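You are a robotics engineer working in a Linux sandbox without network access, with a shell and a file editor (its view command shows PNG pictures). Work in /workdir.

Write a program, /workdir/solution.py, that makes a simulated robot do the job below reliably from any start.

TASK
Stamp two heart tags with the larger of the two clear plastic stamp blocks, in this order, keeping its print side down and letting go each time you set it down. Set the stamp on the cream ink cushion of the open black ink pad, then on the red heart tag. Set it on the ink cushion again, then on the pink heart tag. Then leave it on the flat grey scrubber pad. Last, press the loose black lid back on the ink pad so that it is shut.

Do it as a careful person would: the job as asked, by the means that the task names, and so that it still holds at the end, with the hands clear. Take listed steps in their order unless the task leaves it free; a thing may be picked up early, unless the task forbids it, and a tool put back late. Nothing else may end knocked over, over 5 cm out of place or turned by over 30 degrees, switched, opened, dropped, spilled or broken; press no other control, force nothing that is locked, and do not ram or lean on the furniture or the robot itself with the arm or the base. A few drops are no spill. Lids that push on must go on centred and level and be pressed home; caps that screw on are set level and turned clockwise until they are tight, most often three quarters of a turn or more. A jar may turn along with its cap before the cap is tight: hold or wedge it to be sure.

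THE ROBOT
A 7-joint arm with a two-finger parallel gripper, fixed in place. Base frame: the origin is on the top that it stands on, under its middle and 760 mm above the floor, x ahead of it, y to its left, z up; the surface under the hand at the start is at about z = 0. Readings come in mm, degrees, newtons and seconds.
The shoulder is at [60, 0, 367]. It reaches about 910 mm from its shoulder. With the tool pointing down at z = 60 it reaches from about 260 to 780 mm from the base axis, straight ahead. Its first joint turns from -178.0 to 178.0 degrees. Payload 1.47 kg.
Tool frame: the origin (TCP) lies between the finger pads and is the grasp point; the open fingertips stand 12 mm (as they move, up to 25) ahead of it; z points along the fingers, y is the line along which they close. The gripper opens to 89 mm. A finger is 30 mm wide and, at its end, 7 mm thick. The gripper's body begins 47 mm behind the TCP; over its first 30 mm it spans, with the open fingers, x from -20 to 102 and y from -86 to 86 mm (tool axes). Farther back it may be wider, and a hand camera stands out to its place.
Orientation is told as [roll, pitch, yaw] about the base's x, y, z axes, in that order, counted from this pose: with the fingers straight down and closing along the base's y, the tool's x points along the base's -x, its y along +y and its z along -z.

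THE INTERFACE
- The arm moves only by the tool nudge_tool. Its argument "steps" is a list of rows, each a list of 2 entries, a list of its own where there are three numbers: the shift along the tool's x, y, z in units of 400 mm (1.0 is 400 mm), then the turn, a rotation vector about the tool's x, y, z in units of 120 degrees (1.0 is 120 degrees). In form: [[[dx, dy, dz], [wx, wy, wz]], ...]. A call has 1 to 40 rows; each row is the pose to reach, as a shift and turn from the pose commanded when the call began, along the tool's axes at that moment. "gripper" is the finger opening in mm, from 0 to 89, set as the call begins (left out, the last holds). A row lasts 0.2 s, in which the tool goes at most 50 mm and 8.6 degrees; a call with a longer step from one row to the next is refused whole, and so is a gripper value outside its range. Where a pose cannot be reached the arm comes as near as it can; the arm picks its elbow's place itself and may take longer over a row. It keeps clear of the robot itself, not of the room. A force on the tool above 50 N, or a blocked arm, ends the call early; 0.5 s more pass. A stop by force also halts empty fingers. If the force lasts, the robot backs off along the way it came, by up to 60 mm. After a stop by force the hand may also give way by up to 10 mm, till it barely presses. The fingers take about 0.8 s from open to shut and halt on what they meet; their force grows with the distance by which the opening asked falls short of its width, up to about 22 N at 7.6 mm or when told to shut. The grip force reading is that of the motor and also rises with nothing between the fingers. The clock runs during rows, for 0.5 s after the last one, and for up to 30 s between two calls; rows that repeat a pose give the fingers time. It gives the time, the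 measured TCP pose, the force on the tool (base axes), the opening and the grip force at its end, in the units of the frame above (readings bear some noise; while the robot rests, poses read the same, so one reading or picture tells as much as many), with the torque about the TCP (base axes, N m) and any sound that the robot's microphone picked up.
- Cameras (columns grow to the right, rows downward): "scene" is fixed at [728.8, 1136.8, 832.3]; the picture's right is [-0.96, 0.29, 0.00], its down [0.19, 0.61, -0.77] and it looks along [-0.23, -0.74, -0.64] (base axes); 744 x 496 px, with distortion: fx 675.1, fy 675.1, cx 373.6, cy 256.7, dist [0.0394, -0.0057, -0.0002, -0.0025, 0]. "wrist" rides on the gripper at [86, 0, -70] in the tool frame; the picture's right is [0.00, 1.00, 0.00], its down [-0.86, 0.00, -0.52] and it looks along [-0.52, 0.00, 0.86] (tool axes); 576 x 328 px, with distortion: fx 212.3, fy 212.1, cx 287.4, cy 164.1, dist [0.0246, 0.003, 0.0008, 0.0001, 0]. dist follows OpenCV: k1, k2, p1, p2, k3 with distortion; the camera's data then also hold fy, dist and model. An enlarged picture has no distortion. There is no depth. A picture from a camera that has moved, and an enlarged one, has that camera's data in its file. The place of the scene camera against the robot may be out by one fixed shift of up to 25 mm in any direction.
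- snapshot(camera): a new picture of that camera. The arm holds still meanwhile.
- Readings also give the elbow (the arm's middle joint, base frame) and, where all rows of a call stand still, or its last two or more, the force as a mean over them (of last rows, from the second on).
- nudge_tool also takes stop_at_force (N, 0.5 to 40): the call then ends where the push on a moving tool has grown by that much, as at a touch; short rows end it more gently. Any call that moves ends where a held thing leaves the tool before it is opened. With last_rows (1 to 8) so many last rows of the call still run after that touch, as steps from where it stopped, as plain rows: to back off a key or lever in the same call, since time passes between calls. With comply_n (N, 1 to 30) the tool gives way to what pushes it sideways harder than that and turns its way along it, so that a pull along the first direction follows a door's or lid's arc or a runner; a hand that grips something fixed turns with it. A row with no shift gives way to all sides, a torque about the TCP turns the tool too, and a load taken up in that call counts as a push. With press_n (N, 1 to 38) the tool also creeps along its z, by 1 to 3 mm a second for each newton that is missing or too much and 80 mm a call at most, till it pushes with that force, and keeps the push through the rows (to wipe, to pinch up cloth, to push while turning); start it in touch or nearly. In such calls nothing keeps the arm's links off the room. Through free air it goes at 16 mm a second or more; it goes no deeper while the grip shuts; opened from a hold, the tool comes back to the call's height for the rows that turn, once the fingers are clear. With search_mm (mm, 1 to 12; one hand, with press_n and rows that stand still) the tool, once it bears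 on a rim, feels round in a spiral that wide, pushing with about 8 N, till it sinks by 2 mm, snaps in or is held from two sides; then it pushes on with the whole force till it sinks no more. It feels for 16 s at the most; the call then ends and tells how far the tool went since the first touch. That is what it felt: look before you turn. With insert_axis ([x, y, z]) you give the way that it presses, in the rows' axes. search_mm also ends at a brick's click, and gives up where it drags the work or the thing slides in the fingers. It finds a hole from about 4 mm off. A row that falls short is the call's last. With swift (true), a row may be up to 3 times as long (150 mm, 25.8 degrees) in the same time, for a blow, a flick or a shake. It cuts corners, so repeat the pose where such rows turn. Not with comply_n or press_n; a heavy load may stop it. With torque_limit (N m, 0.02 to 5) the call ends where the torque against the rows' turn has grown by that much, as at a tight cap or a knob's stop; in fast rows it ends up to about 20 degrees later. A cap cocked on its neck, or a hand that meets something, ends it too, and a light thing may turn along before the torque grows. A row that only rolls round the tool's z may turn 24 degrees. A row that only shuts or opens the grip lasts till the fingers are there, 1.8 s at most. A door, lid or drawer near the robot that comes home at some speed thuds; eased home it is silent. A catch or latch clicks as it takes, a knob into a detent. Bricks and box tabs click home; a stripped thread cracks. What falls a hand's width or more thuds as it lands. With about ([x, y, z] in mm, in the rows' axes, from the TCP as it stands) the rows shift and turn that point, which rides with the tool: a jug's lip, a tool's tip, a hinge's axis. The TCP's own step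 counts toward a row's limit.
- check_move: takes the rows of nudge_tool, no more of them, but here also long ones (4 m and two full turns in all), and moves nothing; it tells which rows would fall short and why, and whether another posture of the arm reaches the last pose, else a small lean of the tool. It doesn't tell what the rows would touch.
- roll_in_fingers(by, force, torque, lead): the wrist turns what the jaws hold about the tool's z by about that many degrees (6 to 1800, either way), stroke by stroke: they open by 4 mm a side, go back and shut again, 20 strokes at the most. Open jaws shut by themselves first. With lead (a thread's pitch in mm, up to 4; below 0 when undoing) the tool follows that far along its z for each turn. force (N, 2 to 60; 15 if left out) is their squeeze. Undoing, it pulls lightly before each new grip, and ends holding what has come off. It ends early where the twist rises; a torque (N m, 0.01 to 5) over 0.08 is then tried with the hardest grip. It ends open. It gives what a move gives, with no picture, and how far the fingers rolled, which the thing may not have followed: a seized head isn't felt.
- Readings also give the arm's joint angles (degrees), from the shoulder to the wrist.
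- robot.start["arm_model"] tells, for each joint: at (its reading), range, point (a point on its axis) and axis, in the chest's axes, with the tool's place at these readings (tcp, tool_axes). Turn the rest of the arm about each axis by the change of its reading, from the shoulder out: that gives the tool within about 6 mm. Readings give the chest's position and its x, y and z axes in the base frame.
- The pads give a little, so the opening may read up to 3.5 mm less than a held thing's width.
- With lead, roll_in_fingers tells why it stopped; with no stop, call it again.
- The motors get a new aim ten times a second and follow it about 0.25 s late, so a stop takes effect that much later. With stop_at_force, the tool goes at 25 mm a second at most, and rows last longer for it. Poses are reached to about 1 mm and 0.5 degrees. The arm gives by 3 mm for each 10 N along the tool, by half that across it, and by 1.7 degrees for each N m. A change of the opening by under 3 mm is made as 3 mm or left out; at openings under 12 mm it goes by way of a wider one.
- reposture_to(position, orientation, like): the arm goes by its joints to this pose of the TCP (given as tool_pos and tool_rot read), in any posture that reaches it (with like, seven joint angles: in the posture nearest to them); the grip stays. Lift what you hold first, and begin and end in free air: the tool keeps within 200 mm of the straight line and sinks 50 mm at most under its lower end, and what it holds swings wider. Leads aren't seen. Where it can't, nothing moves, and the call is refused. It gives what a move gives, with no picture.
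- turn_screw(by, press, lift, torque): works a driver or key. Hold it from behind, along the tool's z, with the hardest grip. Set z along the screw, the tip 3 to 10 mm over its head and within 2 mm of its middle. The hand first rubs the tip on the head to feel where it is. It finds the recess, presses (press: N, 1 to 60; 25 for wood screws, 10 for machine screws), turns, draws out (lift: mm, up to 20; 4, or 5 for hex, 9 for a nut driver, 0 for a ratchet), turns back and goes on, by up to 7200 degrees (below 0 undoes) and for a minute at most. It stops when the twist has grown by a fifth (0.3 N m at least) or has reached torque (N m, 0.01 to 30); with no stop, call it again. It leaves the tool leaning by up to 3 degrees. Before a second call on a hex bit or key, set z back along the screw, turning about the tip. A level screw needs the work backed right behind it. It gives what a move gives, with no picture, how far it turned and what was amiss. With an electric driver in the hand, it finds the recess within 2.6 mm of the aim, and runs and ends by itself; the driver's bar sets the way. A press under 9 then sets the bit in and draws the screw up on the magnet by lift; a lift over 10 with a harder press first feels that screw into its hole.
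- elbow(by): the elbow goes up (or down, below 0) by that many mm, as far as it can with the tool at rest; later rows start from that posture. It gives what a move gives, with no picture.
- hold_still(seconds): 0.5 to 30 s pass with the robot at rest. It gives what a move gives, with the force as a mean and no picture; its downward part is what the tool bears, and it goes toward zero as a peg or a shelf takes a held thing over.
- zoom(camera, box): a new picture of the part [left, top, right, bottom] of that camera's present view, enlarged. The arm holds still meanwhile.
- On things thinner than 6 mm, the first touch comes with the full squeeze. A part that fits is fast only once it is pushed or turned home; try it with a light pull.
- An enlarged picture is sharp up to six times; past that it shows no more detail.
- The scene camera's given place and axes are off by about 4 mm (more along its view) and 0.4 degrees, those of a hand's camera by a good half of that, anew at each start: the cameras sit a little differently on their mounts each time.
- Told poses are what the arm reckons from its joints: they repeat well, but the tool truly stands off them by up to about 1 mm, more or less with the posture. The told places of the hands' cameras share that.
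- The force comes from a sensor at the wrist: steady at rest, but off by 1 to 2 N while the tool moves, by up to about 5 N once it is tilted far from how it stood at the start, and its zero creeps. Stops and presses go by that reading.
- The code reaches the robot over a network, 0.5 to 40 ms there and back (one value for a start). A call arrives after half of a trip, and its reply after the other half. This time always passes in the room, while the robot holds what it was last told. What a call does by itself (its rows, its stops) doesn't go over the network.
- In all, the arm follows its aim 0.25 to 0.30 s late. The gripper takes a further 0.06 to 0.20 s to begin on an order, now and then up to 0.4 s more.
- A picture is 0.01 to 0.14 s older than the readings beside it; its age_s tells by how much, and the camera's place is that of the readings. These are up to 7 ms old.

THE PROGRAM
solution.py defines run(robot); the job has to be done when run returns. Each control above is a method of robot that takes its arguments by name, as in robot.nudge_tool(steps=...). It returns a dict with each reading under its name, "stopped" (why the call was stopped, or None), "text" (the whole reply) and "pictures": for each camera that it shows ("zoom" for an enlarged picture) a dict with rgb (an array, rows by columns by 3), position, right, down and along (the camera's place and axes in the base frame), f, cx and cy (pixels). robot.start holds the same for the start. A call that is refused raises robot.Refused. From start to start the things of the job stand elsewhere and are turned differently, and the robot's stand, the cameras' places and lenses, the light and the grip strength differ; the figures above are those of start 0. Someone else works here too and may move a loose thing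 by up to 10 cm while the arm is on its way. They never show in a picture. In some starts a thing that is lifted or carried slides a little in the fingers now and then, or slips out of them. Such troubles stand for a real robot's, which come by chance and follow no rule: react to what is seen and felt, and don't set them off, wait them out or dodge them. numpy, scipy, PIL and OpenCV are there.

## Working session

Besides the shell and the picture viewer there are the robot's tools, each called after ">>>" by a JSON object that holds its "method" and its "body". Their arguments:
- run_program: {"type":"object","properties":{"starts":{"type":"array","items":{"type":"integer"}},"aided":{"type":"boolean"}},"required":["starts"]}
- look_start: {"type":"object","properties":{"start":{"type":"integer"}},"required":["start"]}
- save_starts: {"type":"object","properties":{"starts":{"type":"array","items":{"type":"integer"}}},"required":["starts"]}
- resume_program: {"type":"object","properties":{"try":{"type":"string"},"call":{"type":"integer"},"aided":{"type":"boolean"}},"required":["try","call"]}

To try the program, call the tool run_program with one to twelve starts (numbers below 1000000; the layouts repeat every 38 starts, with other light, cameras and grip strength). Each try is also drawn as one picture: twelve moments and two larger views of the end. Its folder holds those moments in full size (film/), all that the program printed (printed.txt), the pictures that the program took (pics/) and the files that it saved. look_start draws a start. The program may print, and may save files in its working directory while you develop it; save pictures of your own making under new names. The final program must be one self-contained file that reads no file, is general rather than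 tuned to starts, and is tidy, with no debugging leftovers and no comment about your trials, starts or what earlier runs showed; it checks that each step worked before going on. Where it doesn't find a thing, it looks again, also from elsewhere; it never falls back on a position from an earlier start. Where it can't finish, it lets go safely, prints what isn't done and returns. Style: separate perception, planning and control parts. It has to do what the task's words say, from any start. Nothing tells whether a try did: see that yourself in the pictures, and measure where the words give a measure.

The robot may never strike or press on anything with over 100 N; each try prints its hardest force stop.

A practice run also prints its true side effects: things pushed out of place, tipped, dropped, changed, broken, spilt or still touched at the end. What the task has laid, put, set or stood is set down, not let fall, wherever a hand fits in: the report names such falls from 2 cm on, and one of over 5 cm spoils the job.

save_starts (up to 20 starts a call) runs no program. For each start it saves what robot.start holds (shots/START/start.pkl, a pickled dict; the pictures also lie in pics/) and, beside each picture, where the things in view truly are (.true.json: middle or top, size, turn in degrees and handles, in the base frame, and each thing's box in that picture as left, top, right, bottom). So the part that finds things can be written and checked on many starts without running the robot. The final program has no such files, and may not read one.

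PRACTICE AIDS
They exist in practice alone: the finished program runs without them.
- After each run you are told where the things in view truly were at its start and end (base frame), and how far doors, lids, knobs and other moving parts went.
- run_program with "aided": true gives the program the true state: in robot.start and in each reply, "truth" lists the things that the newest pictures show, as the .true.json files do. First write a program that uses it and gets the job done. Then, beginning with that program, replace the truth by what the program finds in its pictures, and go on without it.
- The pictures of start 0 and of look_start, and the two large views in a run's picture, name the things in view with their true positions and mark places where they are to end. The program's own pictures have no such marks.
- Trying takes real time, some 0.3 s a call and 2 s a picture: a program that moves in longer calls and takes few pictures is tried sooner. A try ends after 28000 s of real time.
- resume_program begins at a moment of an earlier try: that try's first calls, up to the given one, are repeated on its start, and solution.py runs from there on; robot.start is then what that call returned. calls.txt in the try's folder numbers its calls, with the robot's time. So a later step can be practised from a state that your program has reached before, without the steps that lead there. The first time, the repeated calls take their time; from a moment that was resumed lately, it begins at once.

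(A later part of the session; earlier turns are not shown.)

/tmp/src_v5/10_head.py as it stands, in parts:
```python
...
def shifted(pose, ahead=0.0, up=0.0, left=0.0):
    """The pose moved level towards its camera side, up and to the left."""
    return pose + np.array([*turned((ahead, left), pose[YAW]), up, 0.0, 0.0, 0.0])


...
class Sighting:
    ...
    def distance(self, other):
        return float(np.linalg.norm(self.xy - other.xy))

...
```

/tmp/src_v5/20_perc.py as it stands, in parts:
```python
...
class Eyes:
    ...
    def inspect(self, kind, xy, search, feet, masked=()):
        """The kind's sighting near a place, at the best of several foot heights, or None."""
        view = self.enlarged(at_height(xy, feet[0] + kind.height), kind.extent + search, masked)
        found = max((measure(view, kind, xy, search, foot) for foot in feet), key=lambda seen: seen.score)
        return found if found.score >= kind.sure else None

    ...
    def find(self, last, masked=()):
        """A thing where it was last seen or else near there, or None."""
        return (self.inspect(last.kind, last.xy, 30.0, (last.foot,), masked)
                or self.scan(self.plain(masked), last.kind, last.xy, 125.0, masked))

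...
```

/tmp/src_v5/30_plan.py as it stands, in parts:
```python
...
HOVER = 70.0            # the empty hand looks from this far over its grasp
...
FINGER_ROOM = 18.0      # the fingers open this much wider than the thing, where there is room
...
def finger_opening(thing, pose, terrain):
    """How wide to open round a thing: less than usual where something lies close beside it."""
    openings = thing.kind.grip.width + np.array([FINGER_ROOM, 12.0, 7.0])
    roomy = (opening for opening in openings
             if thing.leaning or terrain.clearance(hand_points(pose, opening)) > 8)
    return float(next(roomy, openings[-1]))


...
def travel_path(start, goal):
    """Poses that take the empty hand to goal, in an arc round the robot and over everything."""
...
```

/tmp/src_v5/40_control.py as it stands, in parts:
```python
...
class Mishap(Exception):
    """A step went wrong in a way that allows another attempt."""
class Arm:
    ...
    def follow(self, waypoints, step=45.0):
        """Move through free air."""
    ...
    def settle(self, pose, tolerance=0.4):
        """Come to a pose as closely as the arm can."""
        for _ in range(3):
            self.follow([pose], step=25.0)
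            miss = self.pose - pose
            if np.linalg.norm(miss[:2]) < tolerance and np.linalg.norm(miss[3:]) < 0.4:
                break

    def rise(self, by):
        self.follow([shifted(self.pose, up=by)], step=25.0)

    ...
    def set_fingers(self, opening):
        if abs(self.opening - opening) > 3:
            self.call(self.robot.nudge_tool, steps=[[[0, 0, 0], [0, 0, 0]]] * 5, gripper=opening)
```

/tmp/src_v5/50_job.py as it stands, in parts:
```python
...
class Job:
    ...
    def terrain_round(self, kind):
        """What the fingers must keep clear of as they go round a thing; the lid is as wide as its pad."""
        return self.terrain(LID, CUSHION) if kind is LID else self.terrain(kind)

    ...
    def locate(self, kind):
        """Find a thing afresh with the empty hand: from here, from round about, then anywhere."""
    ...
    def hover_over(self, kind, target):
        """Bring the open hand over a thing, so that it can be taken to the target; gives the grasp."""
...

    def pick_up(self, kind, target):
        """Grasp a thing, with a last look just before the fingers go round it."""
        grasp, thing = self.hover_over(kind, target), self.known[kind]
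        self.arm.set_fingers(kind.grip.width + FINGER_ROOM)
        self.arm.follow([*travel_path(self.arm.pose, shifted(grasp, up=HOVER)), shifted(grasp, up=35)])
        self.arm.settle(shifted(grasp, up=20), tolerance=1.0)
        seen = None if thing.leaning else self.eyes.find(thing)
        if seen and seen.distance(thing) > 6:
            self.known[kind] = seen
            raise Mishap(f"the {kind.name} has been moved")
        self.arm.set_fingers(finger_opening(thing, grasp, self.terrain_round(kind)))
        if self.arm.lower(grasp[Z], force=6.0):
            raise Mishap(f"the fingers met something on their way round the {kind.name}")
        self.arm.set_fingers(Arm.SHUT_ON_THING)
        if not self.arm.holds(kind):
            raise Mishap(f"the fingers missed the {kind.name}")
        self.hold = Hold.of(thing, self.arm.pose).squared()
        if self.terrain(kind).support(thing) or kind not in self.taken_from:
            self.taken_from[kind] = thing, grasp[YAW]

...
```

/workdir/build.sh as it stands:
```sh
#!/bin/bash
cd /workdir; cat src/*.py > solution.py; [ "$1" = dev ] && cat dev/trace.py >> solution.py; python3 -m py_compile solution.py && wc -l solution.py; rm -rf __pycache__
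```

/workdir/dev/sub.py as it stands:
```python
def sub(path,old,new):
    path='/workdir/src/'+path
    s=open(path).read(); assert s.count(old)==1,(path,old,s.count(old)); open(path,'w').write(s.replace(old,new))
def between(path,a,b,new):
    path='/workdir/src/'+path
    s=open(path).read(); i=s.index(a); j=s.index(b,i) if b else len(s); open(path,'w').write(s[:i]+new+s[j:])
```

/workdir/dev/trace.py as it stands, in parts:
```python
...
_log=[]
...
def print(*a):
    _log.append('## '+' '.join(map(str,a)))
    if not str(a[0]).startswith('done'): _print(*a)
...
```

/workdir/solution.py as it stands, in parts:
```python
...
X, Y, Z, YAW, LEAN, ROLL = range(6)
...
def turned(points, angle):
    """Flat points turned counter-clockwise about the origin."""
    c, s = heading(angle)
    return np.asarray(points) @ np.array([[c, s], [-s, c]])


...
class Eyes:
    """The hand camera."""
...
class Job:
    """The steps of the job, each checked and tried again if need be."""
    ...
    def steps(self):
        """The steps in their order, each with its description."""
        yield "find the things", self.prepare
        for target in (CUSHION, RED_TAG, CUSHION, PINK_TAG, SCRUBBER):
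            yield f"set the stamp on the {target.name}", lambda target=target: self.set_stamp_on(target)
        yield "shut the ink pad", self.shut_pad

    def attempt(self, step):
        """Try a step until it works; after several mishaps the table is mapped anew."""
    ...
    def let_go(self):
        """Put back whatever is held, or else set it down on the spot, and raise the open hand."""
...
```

View /tmp/v.png

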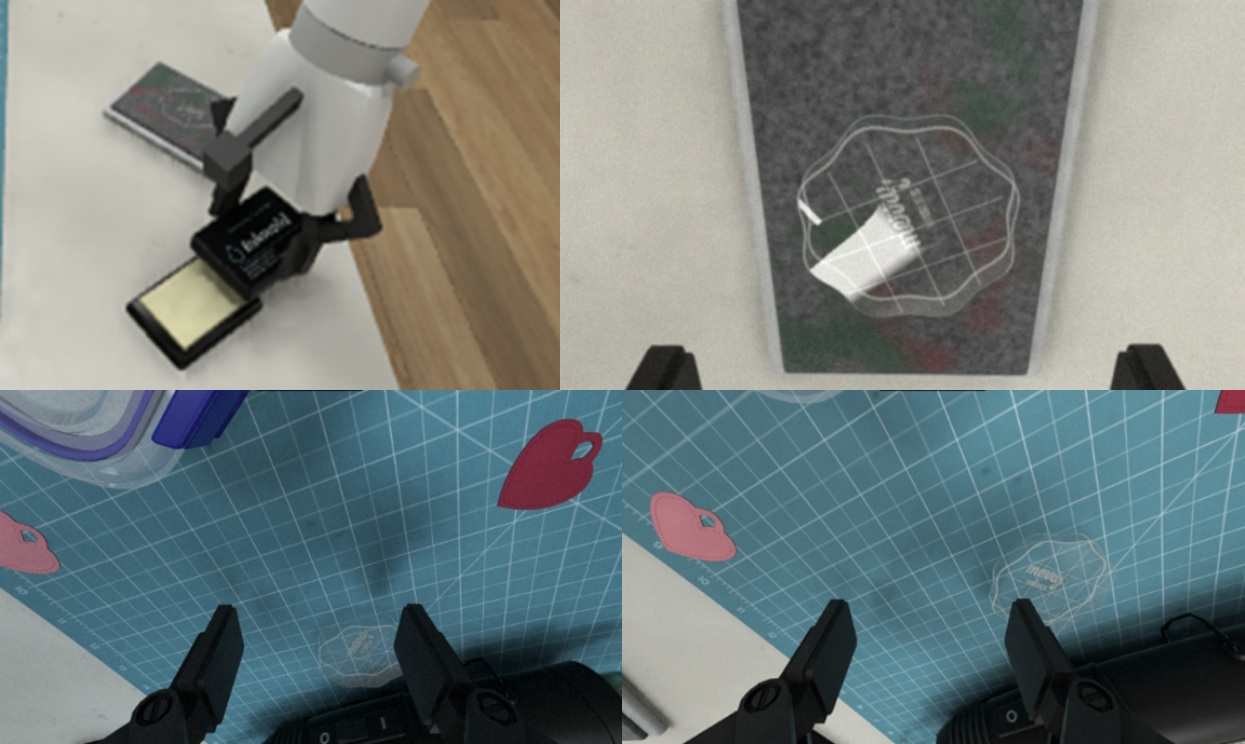

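```bash
cd /workdir && python3 - <<'E'
import sys; sys.path.insert(0,'dev')
from sub import sub
sub('50_job.py','''    def pick_up(self, kind, target):
        """Grasp a thing, with a last look just before the fingers go round it."""
        grasp, thing = self.hover_over(kind, target), self.known[kind]
        self.arm.set_fingers(kind.grip.width + FINGER_ROOM)
        self.arm.follow([*travel_path(self.arm.pose, shifted(grasp, up=HOVER)), shifted(grasp, up=35)])
        self.arm.settle(shifted(grasp, up=20), tolerance=1.0)
        seen = None if thing.leaning else self.eyes.find(thing)
        if seen and seen.distance(thing) > 6:
            self.known[kind] = seen
            raise Mishap(f"the {kind.name} has been moved")
        self.arm.set_fingers(finger_opening(thing, grasp, self.terrain_round(kind)))
''','''    def close_in(self, kind, grasp):
        """Bring the open fingers to just over a grasp."""
        self.arm.set_fingers(kind.grip.width + FINGER_ROOM)
        self.arm.follow([*travel_path(self.arm.pose, shifted(grasp, up=HOVER)), shifted(grasp, up=35)])
        self.arm.settle(shifted(grasp, up=20), tolerance=1.0)

    def confirm_place(self, thing, grasp):
        """See that a thing still lies under the fingers; if it does not show from here, look from higher up."""
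        close_by = self.eyes.inspect(thing.kind, thing.xy, 30.0, (thing.foot,))
        if not close_by:
            self.arm.rise(HOVER)
        seen = close_by or self.locate(thing.kind)
        if seen.distance(thing) > 6:
            self.known[thing.kind] = seen
            raise Mishap(f"the {thing.kind.name} has been moved")
        if not close_by:
            self.close_in(thing.kind, grasp)

    def pick_up(self, kind, target):
        """Grasp a thing, with a last look just before the fingers go round it."""
        grasp, thing = self.hover_over(kind, target), self.known[kind]
        self.close_in(kind, grasp)
        if not thing.leaning:
            self.confirm_place(thing, grasp)
        self.arm.set_fingers(finger_opening(thing, grasp, self.terrain_round(kind)))
''')
E
./build.sh dev
```

```text
1395 solution.py
```

>>> {"method": "run_program", "body": {"starts": [1096,1097,1092,1005]}}

```text
start 1096: the program ran to its end; ended at 174 s after 128 calls; force stops 0; side effects: none; picture: runs/028_start1096/film.png
truly, at the start (base frame, mm): large clear stamp middle [576.0, 100.0, 10.0], turned 3.0 degrees; watermark ink pad middle [525.0, 443.0, 7.0], turned 16.0 degrees; heart tag middle [678.0, 38.0, 3.0], turned -114.0 degrees; heart tag middle [538.0, 254.0, 3.0], turned -135.0 degrees; stamp scrubber middle [330.0, 425.0, 7.0], turned 56.0 degrees; cross-lock tweezers middle [471.0, -104.0, 10.0], turned -51.0 degrees; tweezer arm middle [454.0, -96.0, 8.0], turned to -0.0 degrees (shut 0.0, open 4.0); wire stand middle [557.0, -46.0, 13.0], turned to -0.0 degrees (shut 0.0, open 62.0); heat tool middle [504.0, -8.0, 32.0], turned -35.0 degrees; gift tag middle [559.0, -233.0, 3.0], turned -129.0 degrees; gift tag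 middle [608.0, -205.0, 3.0], turned -143.0 degrees; heat tool switch middle [496.0, 32.0, 32.0], turned to -0.0 degrees (shut 0.0, open -22.0); heat tool cord middle [364.0, -227.0, 8.0]; joy stamp middle [693.0, -269.0, 12.0], turned -130.0 degrees; heart tag middle [729.0, -93.0, 3.0], turned -126.0 degrees; craft mat middle [636.0, 71.0, 2.0], turned -135.0 degrees
truly, at the end (base frame, mm): large clear stamp middle [331.0, 426.0, 21.0], turned 48.0 degrees; watermark ink pad middle [525.0, 444.0, 7.0], turned 16.0 degrees; heart tag middle [678.0, 37.0, 3.0], turned -114.0 degrees; heart tag middle [538.0, 253.0, 3.0], turned -135.0 degrees; stamp scrubber middle [330.0, 425.0, 7.0], turned 56.0 degrees; ink pad lid middle [525.0, 444.0, 12.0], turned -164.0 degrees; left powder box latch middle [735.0, 326.0, 51.0], turned to -0.0 degrees (shut 0.0, open 100.0); anti-static powder brush middle [750.0, 562.0, 15.0], turned -135.0 degrees; powder box lid middle [706.0, 238.0, 55.0], turned -108.0 degrees; brush cap middle [773.0, 513.0, 11.0], turned -136.0 degrees; embossing powder box middle [706.0, 238.0, 29.0], turned -108.0 degrees; teaspoon middle [806.0, 382.0, 7.0], turned -43.0 degrees; right powder box latch middle [676.0, 150.0, 51.0], turned to -0.0 degrees (shut 0.0, open 100.0); powder tray middle [873.0, 428.0, 10.0], turned -49.0 degrees; craft mat middle [636.0, 71.0, 2.0], turned -135.0 degrees; heat tool switch middle [496.0, 32.0, 32.0], turned to -0.0 degrees (shut 0.0, open -22.0)
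truly, parts that move: tweezer arm turns from 0 (shut) to 4 (open) degrees: -0 at the start, -0 to -0 on the way, -0 at the end; wire stand turns from 0 (shut) to 62 (open) degrees: -0 at the start, -0 to -0 on the way, -0 at the end; heat tool switch turns from 0 (shut) to -22 (open) degrees: -0 at the start, -0 to -0 on the way, -0 at the end; right powder box latch turns from 0 (shut) to 100 (open) degrees: -0 at the start, -0 to -0 on the way, -0 at the end; left powder box latch turns from 0 (shut) to 100 (open) degrees: -0 at the start, -0 to -0 on the way, -0 at the end

start 1097: the program ran to its end; ended at 191 s after 145 calls; force stops 0; side effects: none; picture: runs/028_start1097/film.png
truly, at the start (base frame, mm): large clear stamp middle [542.0, 125.0, 10.0], turned -95.0 degrees; watermark ink pad middle [518.0, 426.0, 7.0], turned 131.0 degrees; heart tag middle [678.0, 38.0, 3.0], turned -114.0 degrees; heart tag middle [538.0, 254.0, 3.0], turned -135.0 degrees; stamp scrubber middle [369.0, 371.0, 7.0], turned 15.0 degrees; ink pad lid middle [290.0, 177.0, 6.0], turned -135.0 degrees; heat tool switch middle [496.0, 32.0, 32.0], turned to -0.0 degrees (shut 0.0, open -22.0); heat tool middle [504.0, -8.0, 32.0], turned -35.0 degrees; right powder box latch middle [676.0, 150.0, 51.0], turned to -0.0 degrees (shut 0.0, open 100.0); powder box lid middle [706.0, 238.0, 55.0], turned -108.0 degrees; embossing powder box middle [706.0, 238.0, 29.0], turned -108.0 degrees; left powder box latch middle [735.0, 326.0, 51.0], turned to -0.0 degrees (shut 0.0, open 100.0); craft mat middle [636.0, 71.0, 2.0], turned -135.0 degrees
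truly, at the end (base frame, mm): large clear stamp middle [370.0, 372.0, 21.0], turned -57.0 degrees; watermark ink pad middle [518.0, 428.0, 7.0], turned 131.0 degrees; heart tag middle [678.0, 38.0, 3.0], turned -114.0 degrees; heart tag middle [538.0, 254.0, 3.0], turned -135.0 degrees; stamp scrubber middle [369.0, 371.0, 7.0], turned 15.0 degrees; ink pad lid middle [518.0, 428.0, 12.0], turned -49.0 degrees; left powder box latch middle [735.0, 326.0, 51.0], turned to -0.0 degrees (shut 0.0, open 100.0); powder box lid middle [706.0, 238.0, 55.0], turned -108.0 degrees; embossing powder box middle [706.0, 238.0, 29.0], turned -108.0 degrees; anti-static powder brush middle [750.0, 562.0, 15.0], turned -135.0 degrees; brush cap middle [773.0, 513.0, 11.0], turned -136.0 degrees; right powder box latch middle [676.0, 150.0, 51.0], turned to -0.0 degrees (shut 0.0, open 100.0); teaspoon middle [806.0, 382.0, 7.0], turned -43.0 degrees; powder tray middle [873.0, 428.0, 10.0], turned -49.0 degrees; craft mat middle [636.0, 71.0, 2.0], turned -135.0 degrees; heat tool switch middle [496.0, 32.0, 32.0], turned to -0.0 degrees (shut 0.0, open -22.0)
truly, parts that move: heat tool switch turns from 0 (shut) to -22 (open) degrees: -0 at the start, -0 to -0 on the way, -0 at the end; right powder box latch turns from 0 (shut) to 100 (open) degrees: -0 at the start, -0 to -0 on the way, -0 at the end; left powder box latch turns from 0 (shut) to 100 (open) degrees: -0 at the start, -0 to -0 on the way, -0 at the end; wire stand turns from 0 (shut) to 62 (open) degrees: -0 at the start, -0 to -0 on the way, -0 at the end; tweezer arm turns from 0 (shut) to 4 (open) degrees: -0 at the start, -0 to -0 on the way, -0 at the end
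  attempt 1: the move was stopped: stopped in row 7: the held thing left the tool; the commanded pose is now the measured one

start 1092: the program ran to its end; ended at 179 s after 133 calls; force stops 0; side effects: none; picture: runs/028_start1092/film.png
truly, at the start (base frame, mm): large clear stamp middle [496.0, 153.0, 10.0], turned 58.0 degrees; watermark ink pad middle [387.0, 466.0, 7.0], turned -75.0 degrees; heart tag middle [678.0, 38.0, 3.0], turned -114.0 degrees; heart tag middle [538.0, 253.0, 3.0], turned -135.0 degrees; stamp scrubber middle [271.0, 368.0, 7.0], turned -52.0 degrees; ink pad lid middle [290.0, 177.0, 6.0], turned -135.0 degrees; heat tool switch middle [496.0, 32.0, 32.0], turned to -0.0 degrees (shut 0.0, open -22.0)
truly, at the end (base frame, mm): large clear stamp middle [272.0, 370.0, 21.0], turned 97.0 degrees; watermark ink pad middle [387.0, 468.0, 7.0], turned -75.0 degrees; heart tag middle [678.0, 38.0, 3.0], turned -114.0 degrees; heart tag middle [538.0, 253.0, 3.0], turned -135.0 degrees; stamp scrubber middle [271.0, 368.0, 7.0], turned -52.0 degrees; ink pad lid middle [387.0, 468.0, 12.0], turned -75.0 degrees; left powder box latch middle [735.0, 326.0, 51.0], turned to -0.0 degrees (shut 0.0, open 100.0); powder box lid middle [706.0, 238.0, 55.0], turned -108.0 degrees; embossing powder box middle [706.0, 238.0, 29.0], turned -108.0 degrees; right powder box latch middle [676.0, 150.0, 51.0], turned to -0.0 degrees (shut 0.0, open 100.0)
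truly, parts that move: heat tool switch turns from 0 (shut) to -22 (open) degrees: -0 at the start, -0 to -0 on the way, -0 at the end; wire stand turns from 0 (shut) to 62 (open) degrees: -0 at the start, -0 to -0 on the way, -0 at the end; right powder box latch turns from 0 (shut) to 100 (open) degrees: -0 at the start, -0 to -0 on the way, -0 at the end; tweezer arm turns from 0 (shut) to 4 (open) degrees: -0 at the start, -0 to -0 on the way, -0 at the end; left powder box latch turns from 0 (shut) to 100 (open) degrees: -0 at the start, -0 to -0 on the way, -0 at the end

start 1005: the program ran to its end; ended at 212 s after 169 calls; force stops 0; side effects: none; picture: runs/028_start1005/film.png
truly, at the start (base frame, mm): large clear stamp middle [481.0, 197.0, 10.0], turned -123.0 degrees; watermark ink pad middle [647.0, 472.0, 7.0], turned -125.0 degrees; heart tag middle [678.0, 38.0, 3.0], turned -114.0 degrees; heart tag middle [538.0, 254.0, 3.0], turned -135.0 degrees; stamp scrubber middle [466.0, 496.0, 7.0], turned 46.0 degrees; ink pad lid middle [290.0, 177.0, 6.0], turned -135.0 degrees
truly, at the end (base frame, mm): large clear stamp middle [466.0, 497.0, 21.0], turned -110.0 degrees; watermark ink pad middle [648.0, 473.0, 7.0], turned -125.0 degrees; heart tag middle [678.0, 38.0, 3.0], turned -114.0 degrees; heart tag middle [537.0, 254.0, 3.0], turned -135.0 degrees; stamp scrubber middle [466.0, 496.0, 7.0], turned 46.0 degrees; ink pad lid middle [648.0, 473.0, 12.0], turned -125.0 degrees; brush cap middle [773.0, 513.0, 11.0], turned -136.0 degrees; anti-static powder brush middle [750.0, 562.0, 15.0], turned -135.0 degrees; left powder box latch middle [735.0, 326.0, 51.0], turned to -0.0 degrees (shut 0.0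, open 100.0); teaspoon middle [806.0, 382.0, 7.0], turned -43.0 degrees; powder box lid middle [706.0, 238.0, 55.0], turned -108.0 degrees; powder tray middle [873.0, 428.0, 10.0], turned -49.0 degrees; embossing powder box middle [706.0, 238.0, 29.0], turned -108.0 degrees; right powder box latch middle [676.0, 150.0, 51.0], turned to -0.0 degrees (shut 0.0, open 100.0); scrap paper middle [986.0, 527.0, 0.0], its own corners [[966.0, 615.0, 0.0], [896.0, 537.0, 0.0], [1006.0, 438.0, 0.0], [1076.0, 516.0, 0.0]], 100% lying open; piece of twine middle [960.0, 691.0, 1.0]
truly, parts that move: heat tool switch turns from 0 (shut) to -22 (open) degrees: -0 at the start, -0 to -0 on the way, -0 at the end; wire stand turns from 0 (shut) to 62 (open) degrees: -0 at the start, -0 to -0 on the way, -0 at the end; right powder box latch turns from 0 (shut) to 100 (open) degrees: -0 at the start, -0 to -0 on the way, -0 at the end; tweezer arm turns from 0 (shut) to 4 (open) degrees: -0 at the start, -0 to -0 on the way, -0 at the end; left powder box latch turns from 0 (shut) to 100 (open) degrees: -0 at the start, -0 to -0 on the way, -0 at the end
  attempt 1: the move was stopped: stopped in row 4: the held thing left the tool; the commanded pose is now the measured one
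  attempt 1: the move was stopped: stopped in row 13: the held thing left the tool; the commanded pose is now the measured one
```

```bash
cd /workdir && cat > dev/exp_last.py <<'E'

def _exp(robot):
    """the last look fails: once with the thing in place, once with the thing elsewhere"""
    job=Job(robot); job.attempt(job.prepare)
    _ho,_cp2,_in=Job.hover_over,Job.confirm_place,Eyes.inspect
    mode=[]; blind=[]
    def inspect(self,*a,**k):
        if blind: blind.pop(); return None
        return _in(self,*a,**k)
    def hover_over(self,kind,target):
        g=_ho(self,kind,target)
        if mode and mode[0]!='hidden':
            d=turned(mode.pop(),g[YAW]); self.known[kind]=replace(self.known[kind],xy=self.known[kind].xy+d); g=g+np.array([*d,0,0,0,0])
            _log.append('## FAKE moved')
        return g
    def confirm_place(self,thing,grasp):
        if mode: mode.pop(); blind.append(1); _log.append('## FAKE hidden')
        return _cp2(self,thing,grasp)
    Job.hover_over,Job.confirm_place,Eyes.inspect=hover_over,confirm_place,inspect
    for m,(name,step) in zip(['hidden',(0,45),(-70,0),(60,-60),(90,20),'hidden'],list(job.steps())[1:]):
        mode[:]=[m]; job.attempt(step); print('done',name)
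    job.let_go()
E
./build.sh dev; cat dev/exp_last.py >> solution.py
```

```text
1395 solution.py
```

>>> {"method": "run_program", "body": {"starts": [1096,1097], "aided": true}}

```text
start 1096: the program ran to its end; ended at 231 s after 190 calls; force stops 0; side effects: none; picture: runs/029_start1096/film.png
truly, at the start (base frame, mm): large clear stamp middle [576.0, 100.0, 10.0], turned 3.0 degrees; watermark ink pad middle [525.0, 443.0, 7.0], turned 16.0 degrees; heart tag middle [678.0, 38.0, 3.0], turned -114.0 degrees; heart tag middle [538.0, 254.0, 3.0], turned -135.0 degrees; stamp scrubber middle [330.0, 425.0, 7.0], turned 56.0 degrees; cross-lock tweezers middle [471.0, -104.0, 10.0], turned -51.0 degrees; tweezer arm middle [454.0, -96.0, 8.0], turned to -0.0 degrees (shut 0.0, open 4.0); wire stand middle [557.0, -46.0, 13.0], turned to -0.0 degrees (shut 0.0, open 62.0); heat tool middle [504.0, -8.0, 32.0], turned -35.0 degrees; gift tag middle [559.0, -233.0, 3.0], turned -129.0 degrees; gift tag middle [608.0, -205.0, 3.0], turned -143.0 degrees; heat tool switch middle [496.0, 32.0, 32.0], turned to -0.0 degrees (shut 0.0, open -22.0); heat tool cord middle [364.0, -227.0, 8.0]; joy stamp middle [693.0, -269.0, 12.0], turned -130.0 degrees; heart tag middle [729.0, -93.0, 3.0], turned -126.0 degrees; craft mat middle [636.0, 71.0, 2.0], turned -135.0 degrees
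truly, at the end (base frame, mm): large clear stamp middle [332.0, 427.0, 21.0], turned 48.0 degrees; watermark ink pad middle [527.0, 444.0, 7.0], turned 16.0 degrees; heart tag middle [678.0, 38.0, 3.0], turned -114.0 degrees; heart tag middle [538.0, 253.0, 3.0], turned -135.0 degrees; stamp scrubber middle [330.0, 425.0, 7.0], turned 56.0 degrees; ink pad lid middle [527.0, 444.0, 12.0], turned -164.0 degrees; left powder box latch middle [735.0, 326.0, 51.0], turned to -0.0 degrees (shut 0.0, open 100.0); anti-static powder brush middle [750.0, 562.0, 15.0], turned -135.0 degrees; powder box lid middle [706.0, 238.0, 55.0], turned -108.0 degrees; brush cap middle [773.0, 513.0, 11.0], turned -136.0 degrees; embossing powder box middle [706.0, 238.0, 29.0], turned -108.0 degrees; teaspoon middle [806.0, 382.0, 7.0], turned -43.0 degrees; right powder box latch middle [676.0, 150.0, 51.0], turned to -0.0 degrees (shut 0.0, open 100.0); powder tray middle [873.0, 428.0, 10.0], turned -49.0 degrees; craft mat middle [636.0, 71.0, 2.0], turned -135.0 degrees; heat tool switch middle [496.0, 32.0, 32.0], turned to -0.0 degrees (shut 0.0, open -22.0)
truly, parts that move: tweezer arm turns from 0 (shut) to 4 (open) degrees: -0 at the start, -0 to -0 on the way, -0 at the end; wire stand turns from 0 (shut) to 62 (open) degrees: -0 at the start, -0 to -0 on the way, -0 at the end; heat tool switch turns from 0 (shut) to -22 (open) degrees: -0 at the start, -0 to -0 on the way, -0 at the end; right powder box latch turns from 0 (shut) to 100 (open) degrees: -0 at the start, -0 to -0 on the way, -0 at the end; left powder box latch turns from 0 (shut) to 100 (open) degrees: -0 at the start, -0 to -0 on the way, -0 at the end
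  attempt 1: the large clear stamp has been moved
  attempt 1: the large clear stamp has been moved
  attempt 1: the large clear stamp has been moved
  attempt 1: the large clear stamp has been moved

start 1097: the program ran to its end; ended at 258 s after 208 calls; force stops 0; side effects: none; picture: runs/029_start1097/film.png
truly, at the start (base frame, mm): large clear stamp middle [542.0, 125.0, 10.0], turned -95.0 degrees; watermark ink pad middle [518.0, 426.0, 7.0], turned 131.0 degrees; heart tag middle [678.0, 38.0, 3.0], turned -114.0 degrees; heart tag middle [538.0, 254.0, 3.0], turned -135.0 degrees; stamp scrubber middle [369.0, 371.0, 7.0], turned 15.0 degrees; ink pad lid middle [290.0, 177.0, 6.0], turned -135.0 degrees; heat tool switch middle [496.0, 32.0, 32.0], turned to -0.0 degrees (shut 0.0, open -22.0); heat tool middle [504.0, -8.0, 32.0], turned -35.0 degrees; right powder box latch middle [676.0, 150.0, 51.0], turned to -0.0 degrees (shut 0.0, open 100.0); powder box lid middle [706.0, 238.0, 55.0], turned -108.0 degrees; embossing powder box middle [706.0, 238.0, 29.0], turned -108.0 degrees; left powder box latch middle [735.0, 326.0, 51.0], turned to -0.0 degrees (shut 0.0, open 100.0); craft mat middle [636.0, 71.0, 2.0], turned -135.0 degrees
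truly, at the end (base frame, mm): large clear stamp middle [371.0, 372.0, 21.0], turned -62.0 degrees; watermark ink pad middle [518.0, 427.0, 7.0], turned 131.0 degrees; heart tag middle [678.0, 37.0, 3.0], turned -114.0 degrees; heart tag middle [538.0, 254.0, 3.0], turned -135.0 degrees; stamp scrubber middle [369.0, 371.0, 7.0], turned 15.0 degrees; ink pad lid middle [518.0, 427.0, 12.0], turned -49.0 degrees; left powder box latch middle [735.0, 326.0, 51.0], turned to -0.0 degrees (shut 0.0, open 100.0); powder box lid middle [706.0, 238.0, 55.0], turned -108.0 degrees; embossing powder box middle [706.0, 238.0, 29.0], turned -108.0 degrees; anti-static powder brush middle [750.0, 562.0, 15.0], turned -135.0 degrees; brush cap middle [773.0, 513.0, 11.0], turned -136.0 degrees; right powder box latch middle [676.0, 150.0, 51.0], turned to -0.0 degrees (shut 0.0, open 100.0); teaspoon middle [806.0, 382.0, 7.0], turned -43.0 degrees; powder tray middle [873.0, 428.0, 10.0], turned -49.0 degrees; craft mat middle [636.0, 71.0, 2.0], turned -135.0 degrees; heat tool switch middle [496.0, 32.0, 32.0], turned to -0.0 degrees (shut 0.0, open -22.0)
truly, parts that move: heat tool switch turns from 0 (shut) to -22 (open) degrees: -0 at the start, -0 to -0 on the way, -0 at the end; right powder box latch turns from 0 (shut) to 100 (open) degrees: -0 at the start, -0 to -0 on the way, -0 at the end; left powder box latch turns from 0 (shut) to 100 (open) degrees: -0 at the start, -0 to -0 on the way, -0 at the end; wire stand turns from 0 (shut) to 62 (open) degrees: -0 at the start, -0 to -0 on the way, -0 at the end; tweezer arm turns from 0 (shut) to 4 (open) degrees: -0 at the start, -0 to -0 on the way, -0 at the end
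  attempt 1: the move was stopped: stopped in row 5: the held thing left the tool; the commanded pose is now the measured one
  attempt 1: the large clear stamp has been moved
  attempt 1: the large clear stamp has been moved
  attempt 1: the large clear stamp has been moved
  attempt 1: the large clear stamp has been moved
```

```bash
cd /workdir && ./build.sh; grep -h '^##' runs/029_start1096/trace.txt | cut -c1-90 | tr '\n' ';'
```

```text
1356 solution.py
## FAKE hidden;## done set the stamp on the ink cushion;## FAKE moved;##   attempt 1: the large clear stamp has been moved;## done set the stamp on the red heart tag;## FAKE moved;##   attempt 1: the large clear stamp has been moved;## done set the stamp on the ink cushion;## FAKE moved;##   attempt 1: the large clear stamp has been moved;## done set the stamp on the pink heart tag;## FAKE moved;##   attempt 1: the large clear stamp has been moved;## done set the stamp on the scrubber pad;## FAKE hidden;## done shut the ink pad;
```

```bash
cd /workdir && ./build.sh && grep -cE '_exp|_log|trace|open\(' solution.py; awk 'length>120' solution.py | wc -l; md5sum solution.py; cp -r src /tmp/src_v6; cp solution.py /tmp/final_v6.py
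```

```text
1356 solution.py
0
0
983ea6360181bbef0379ff58f4221f43  solution.py
```

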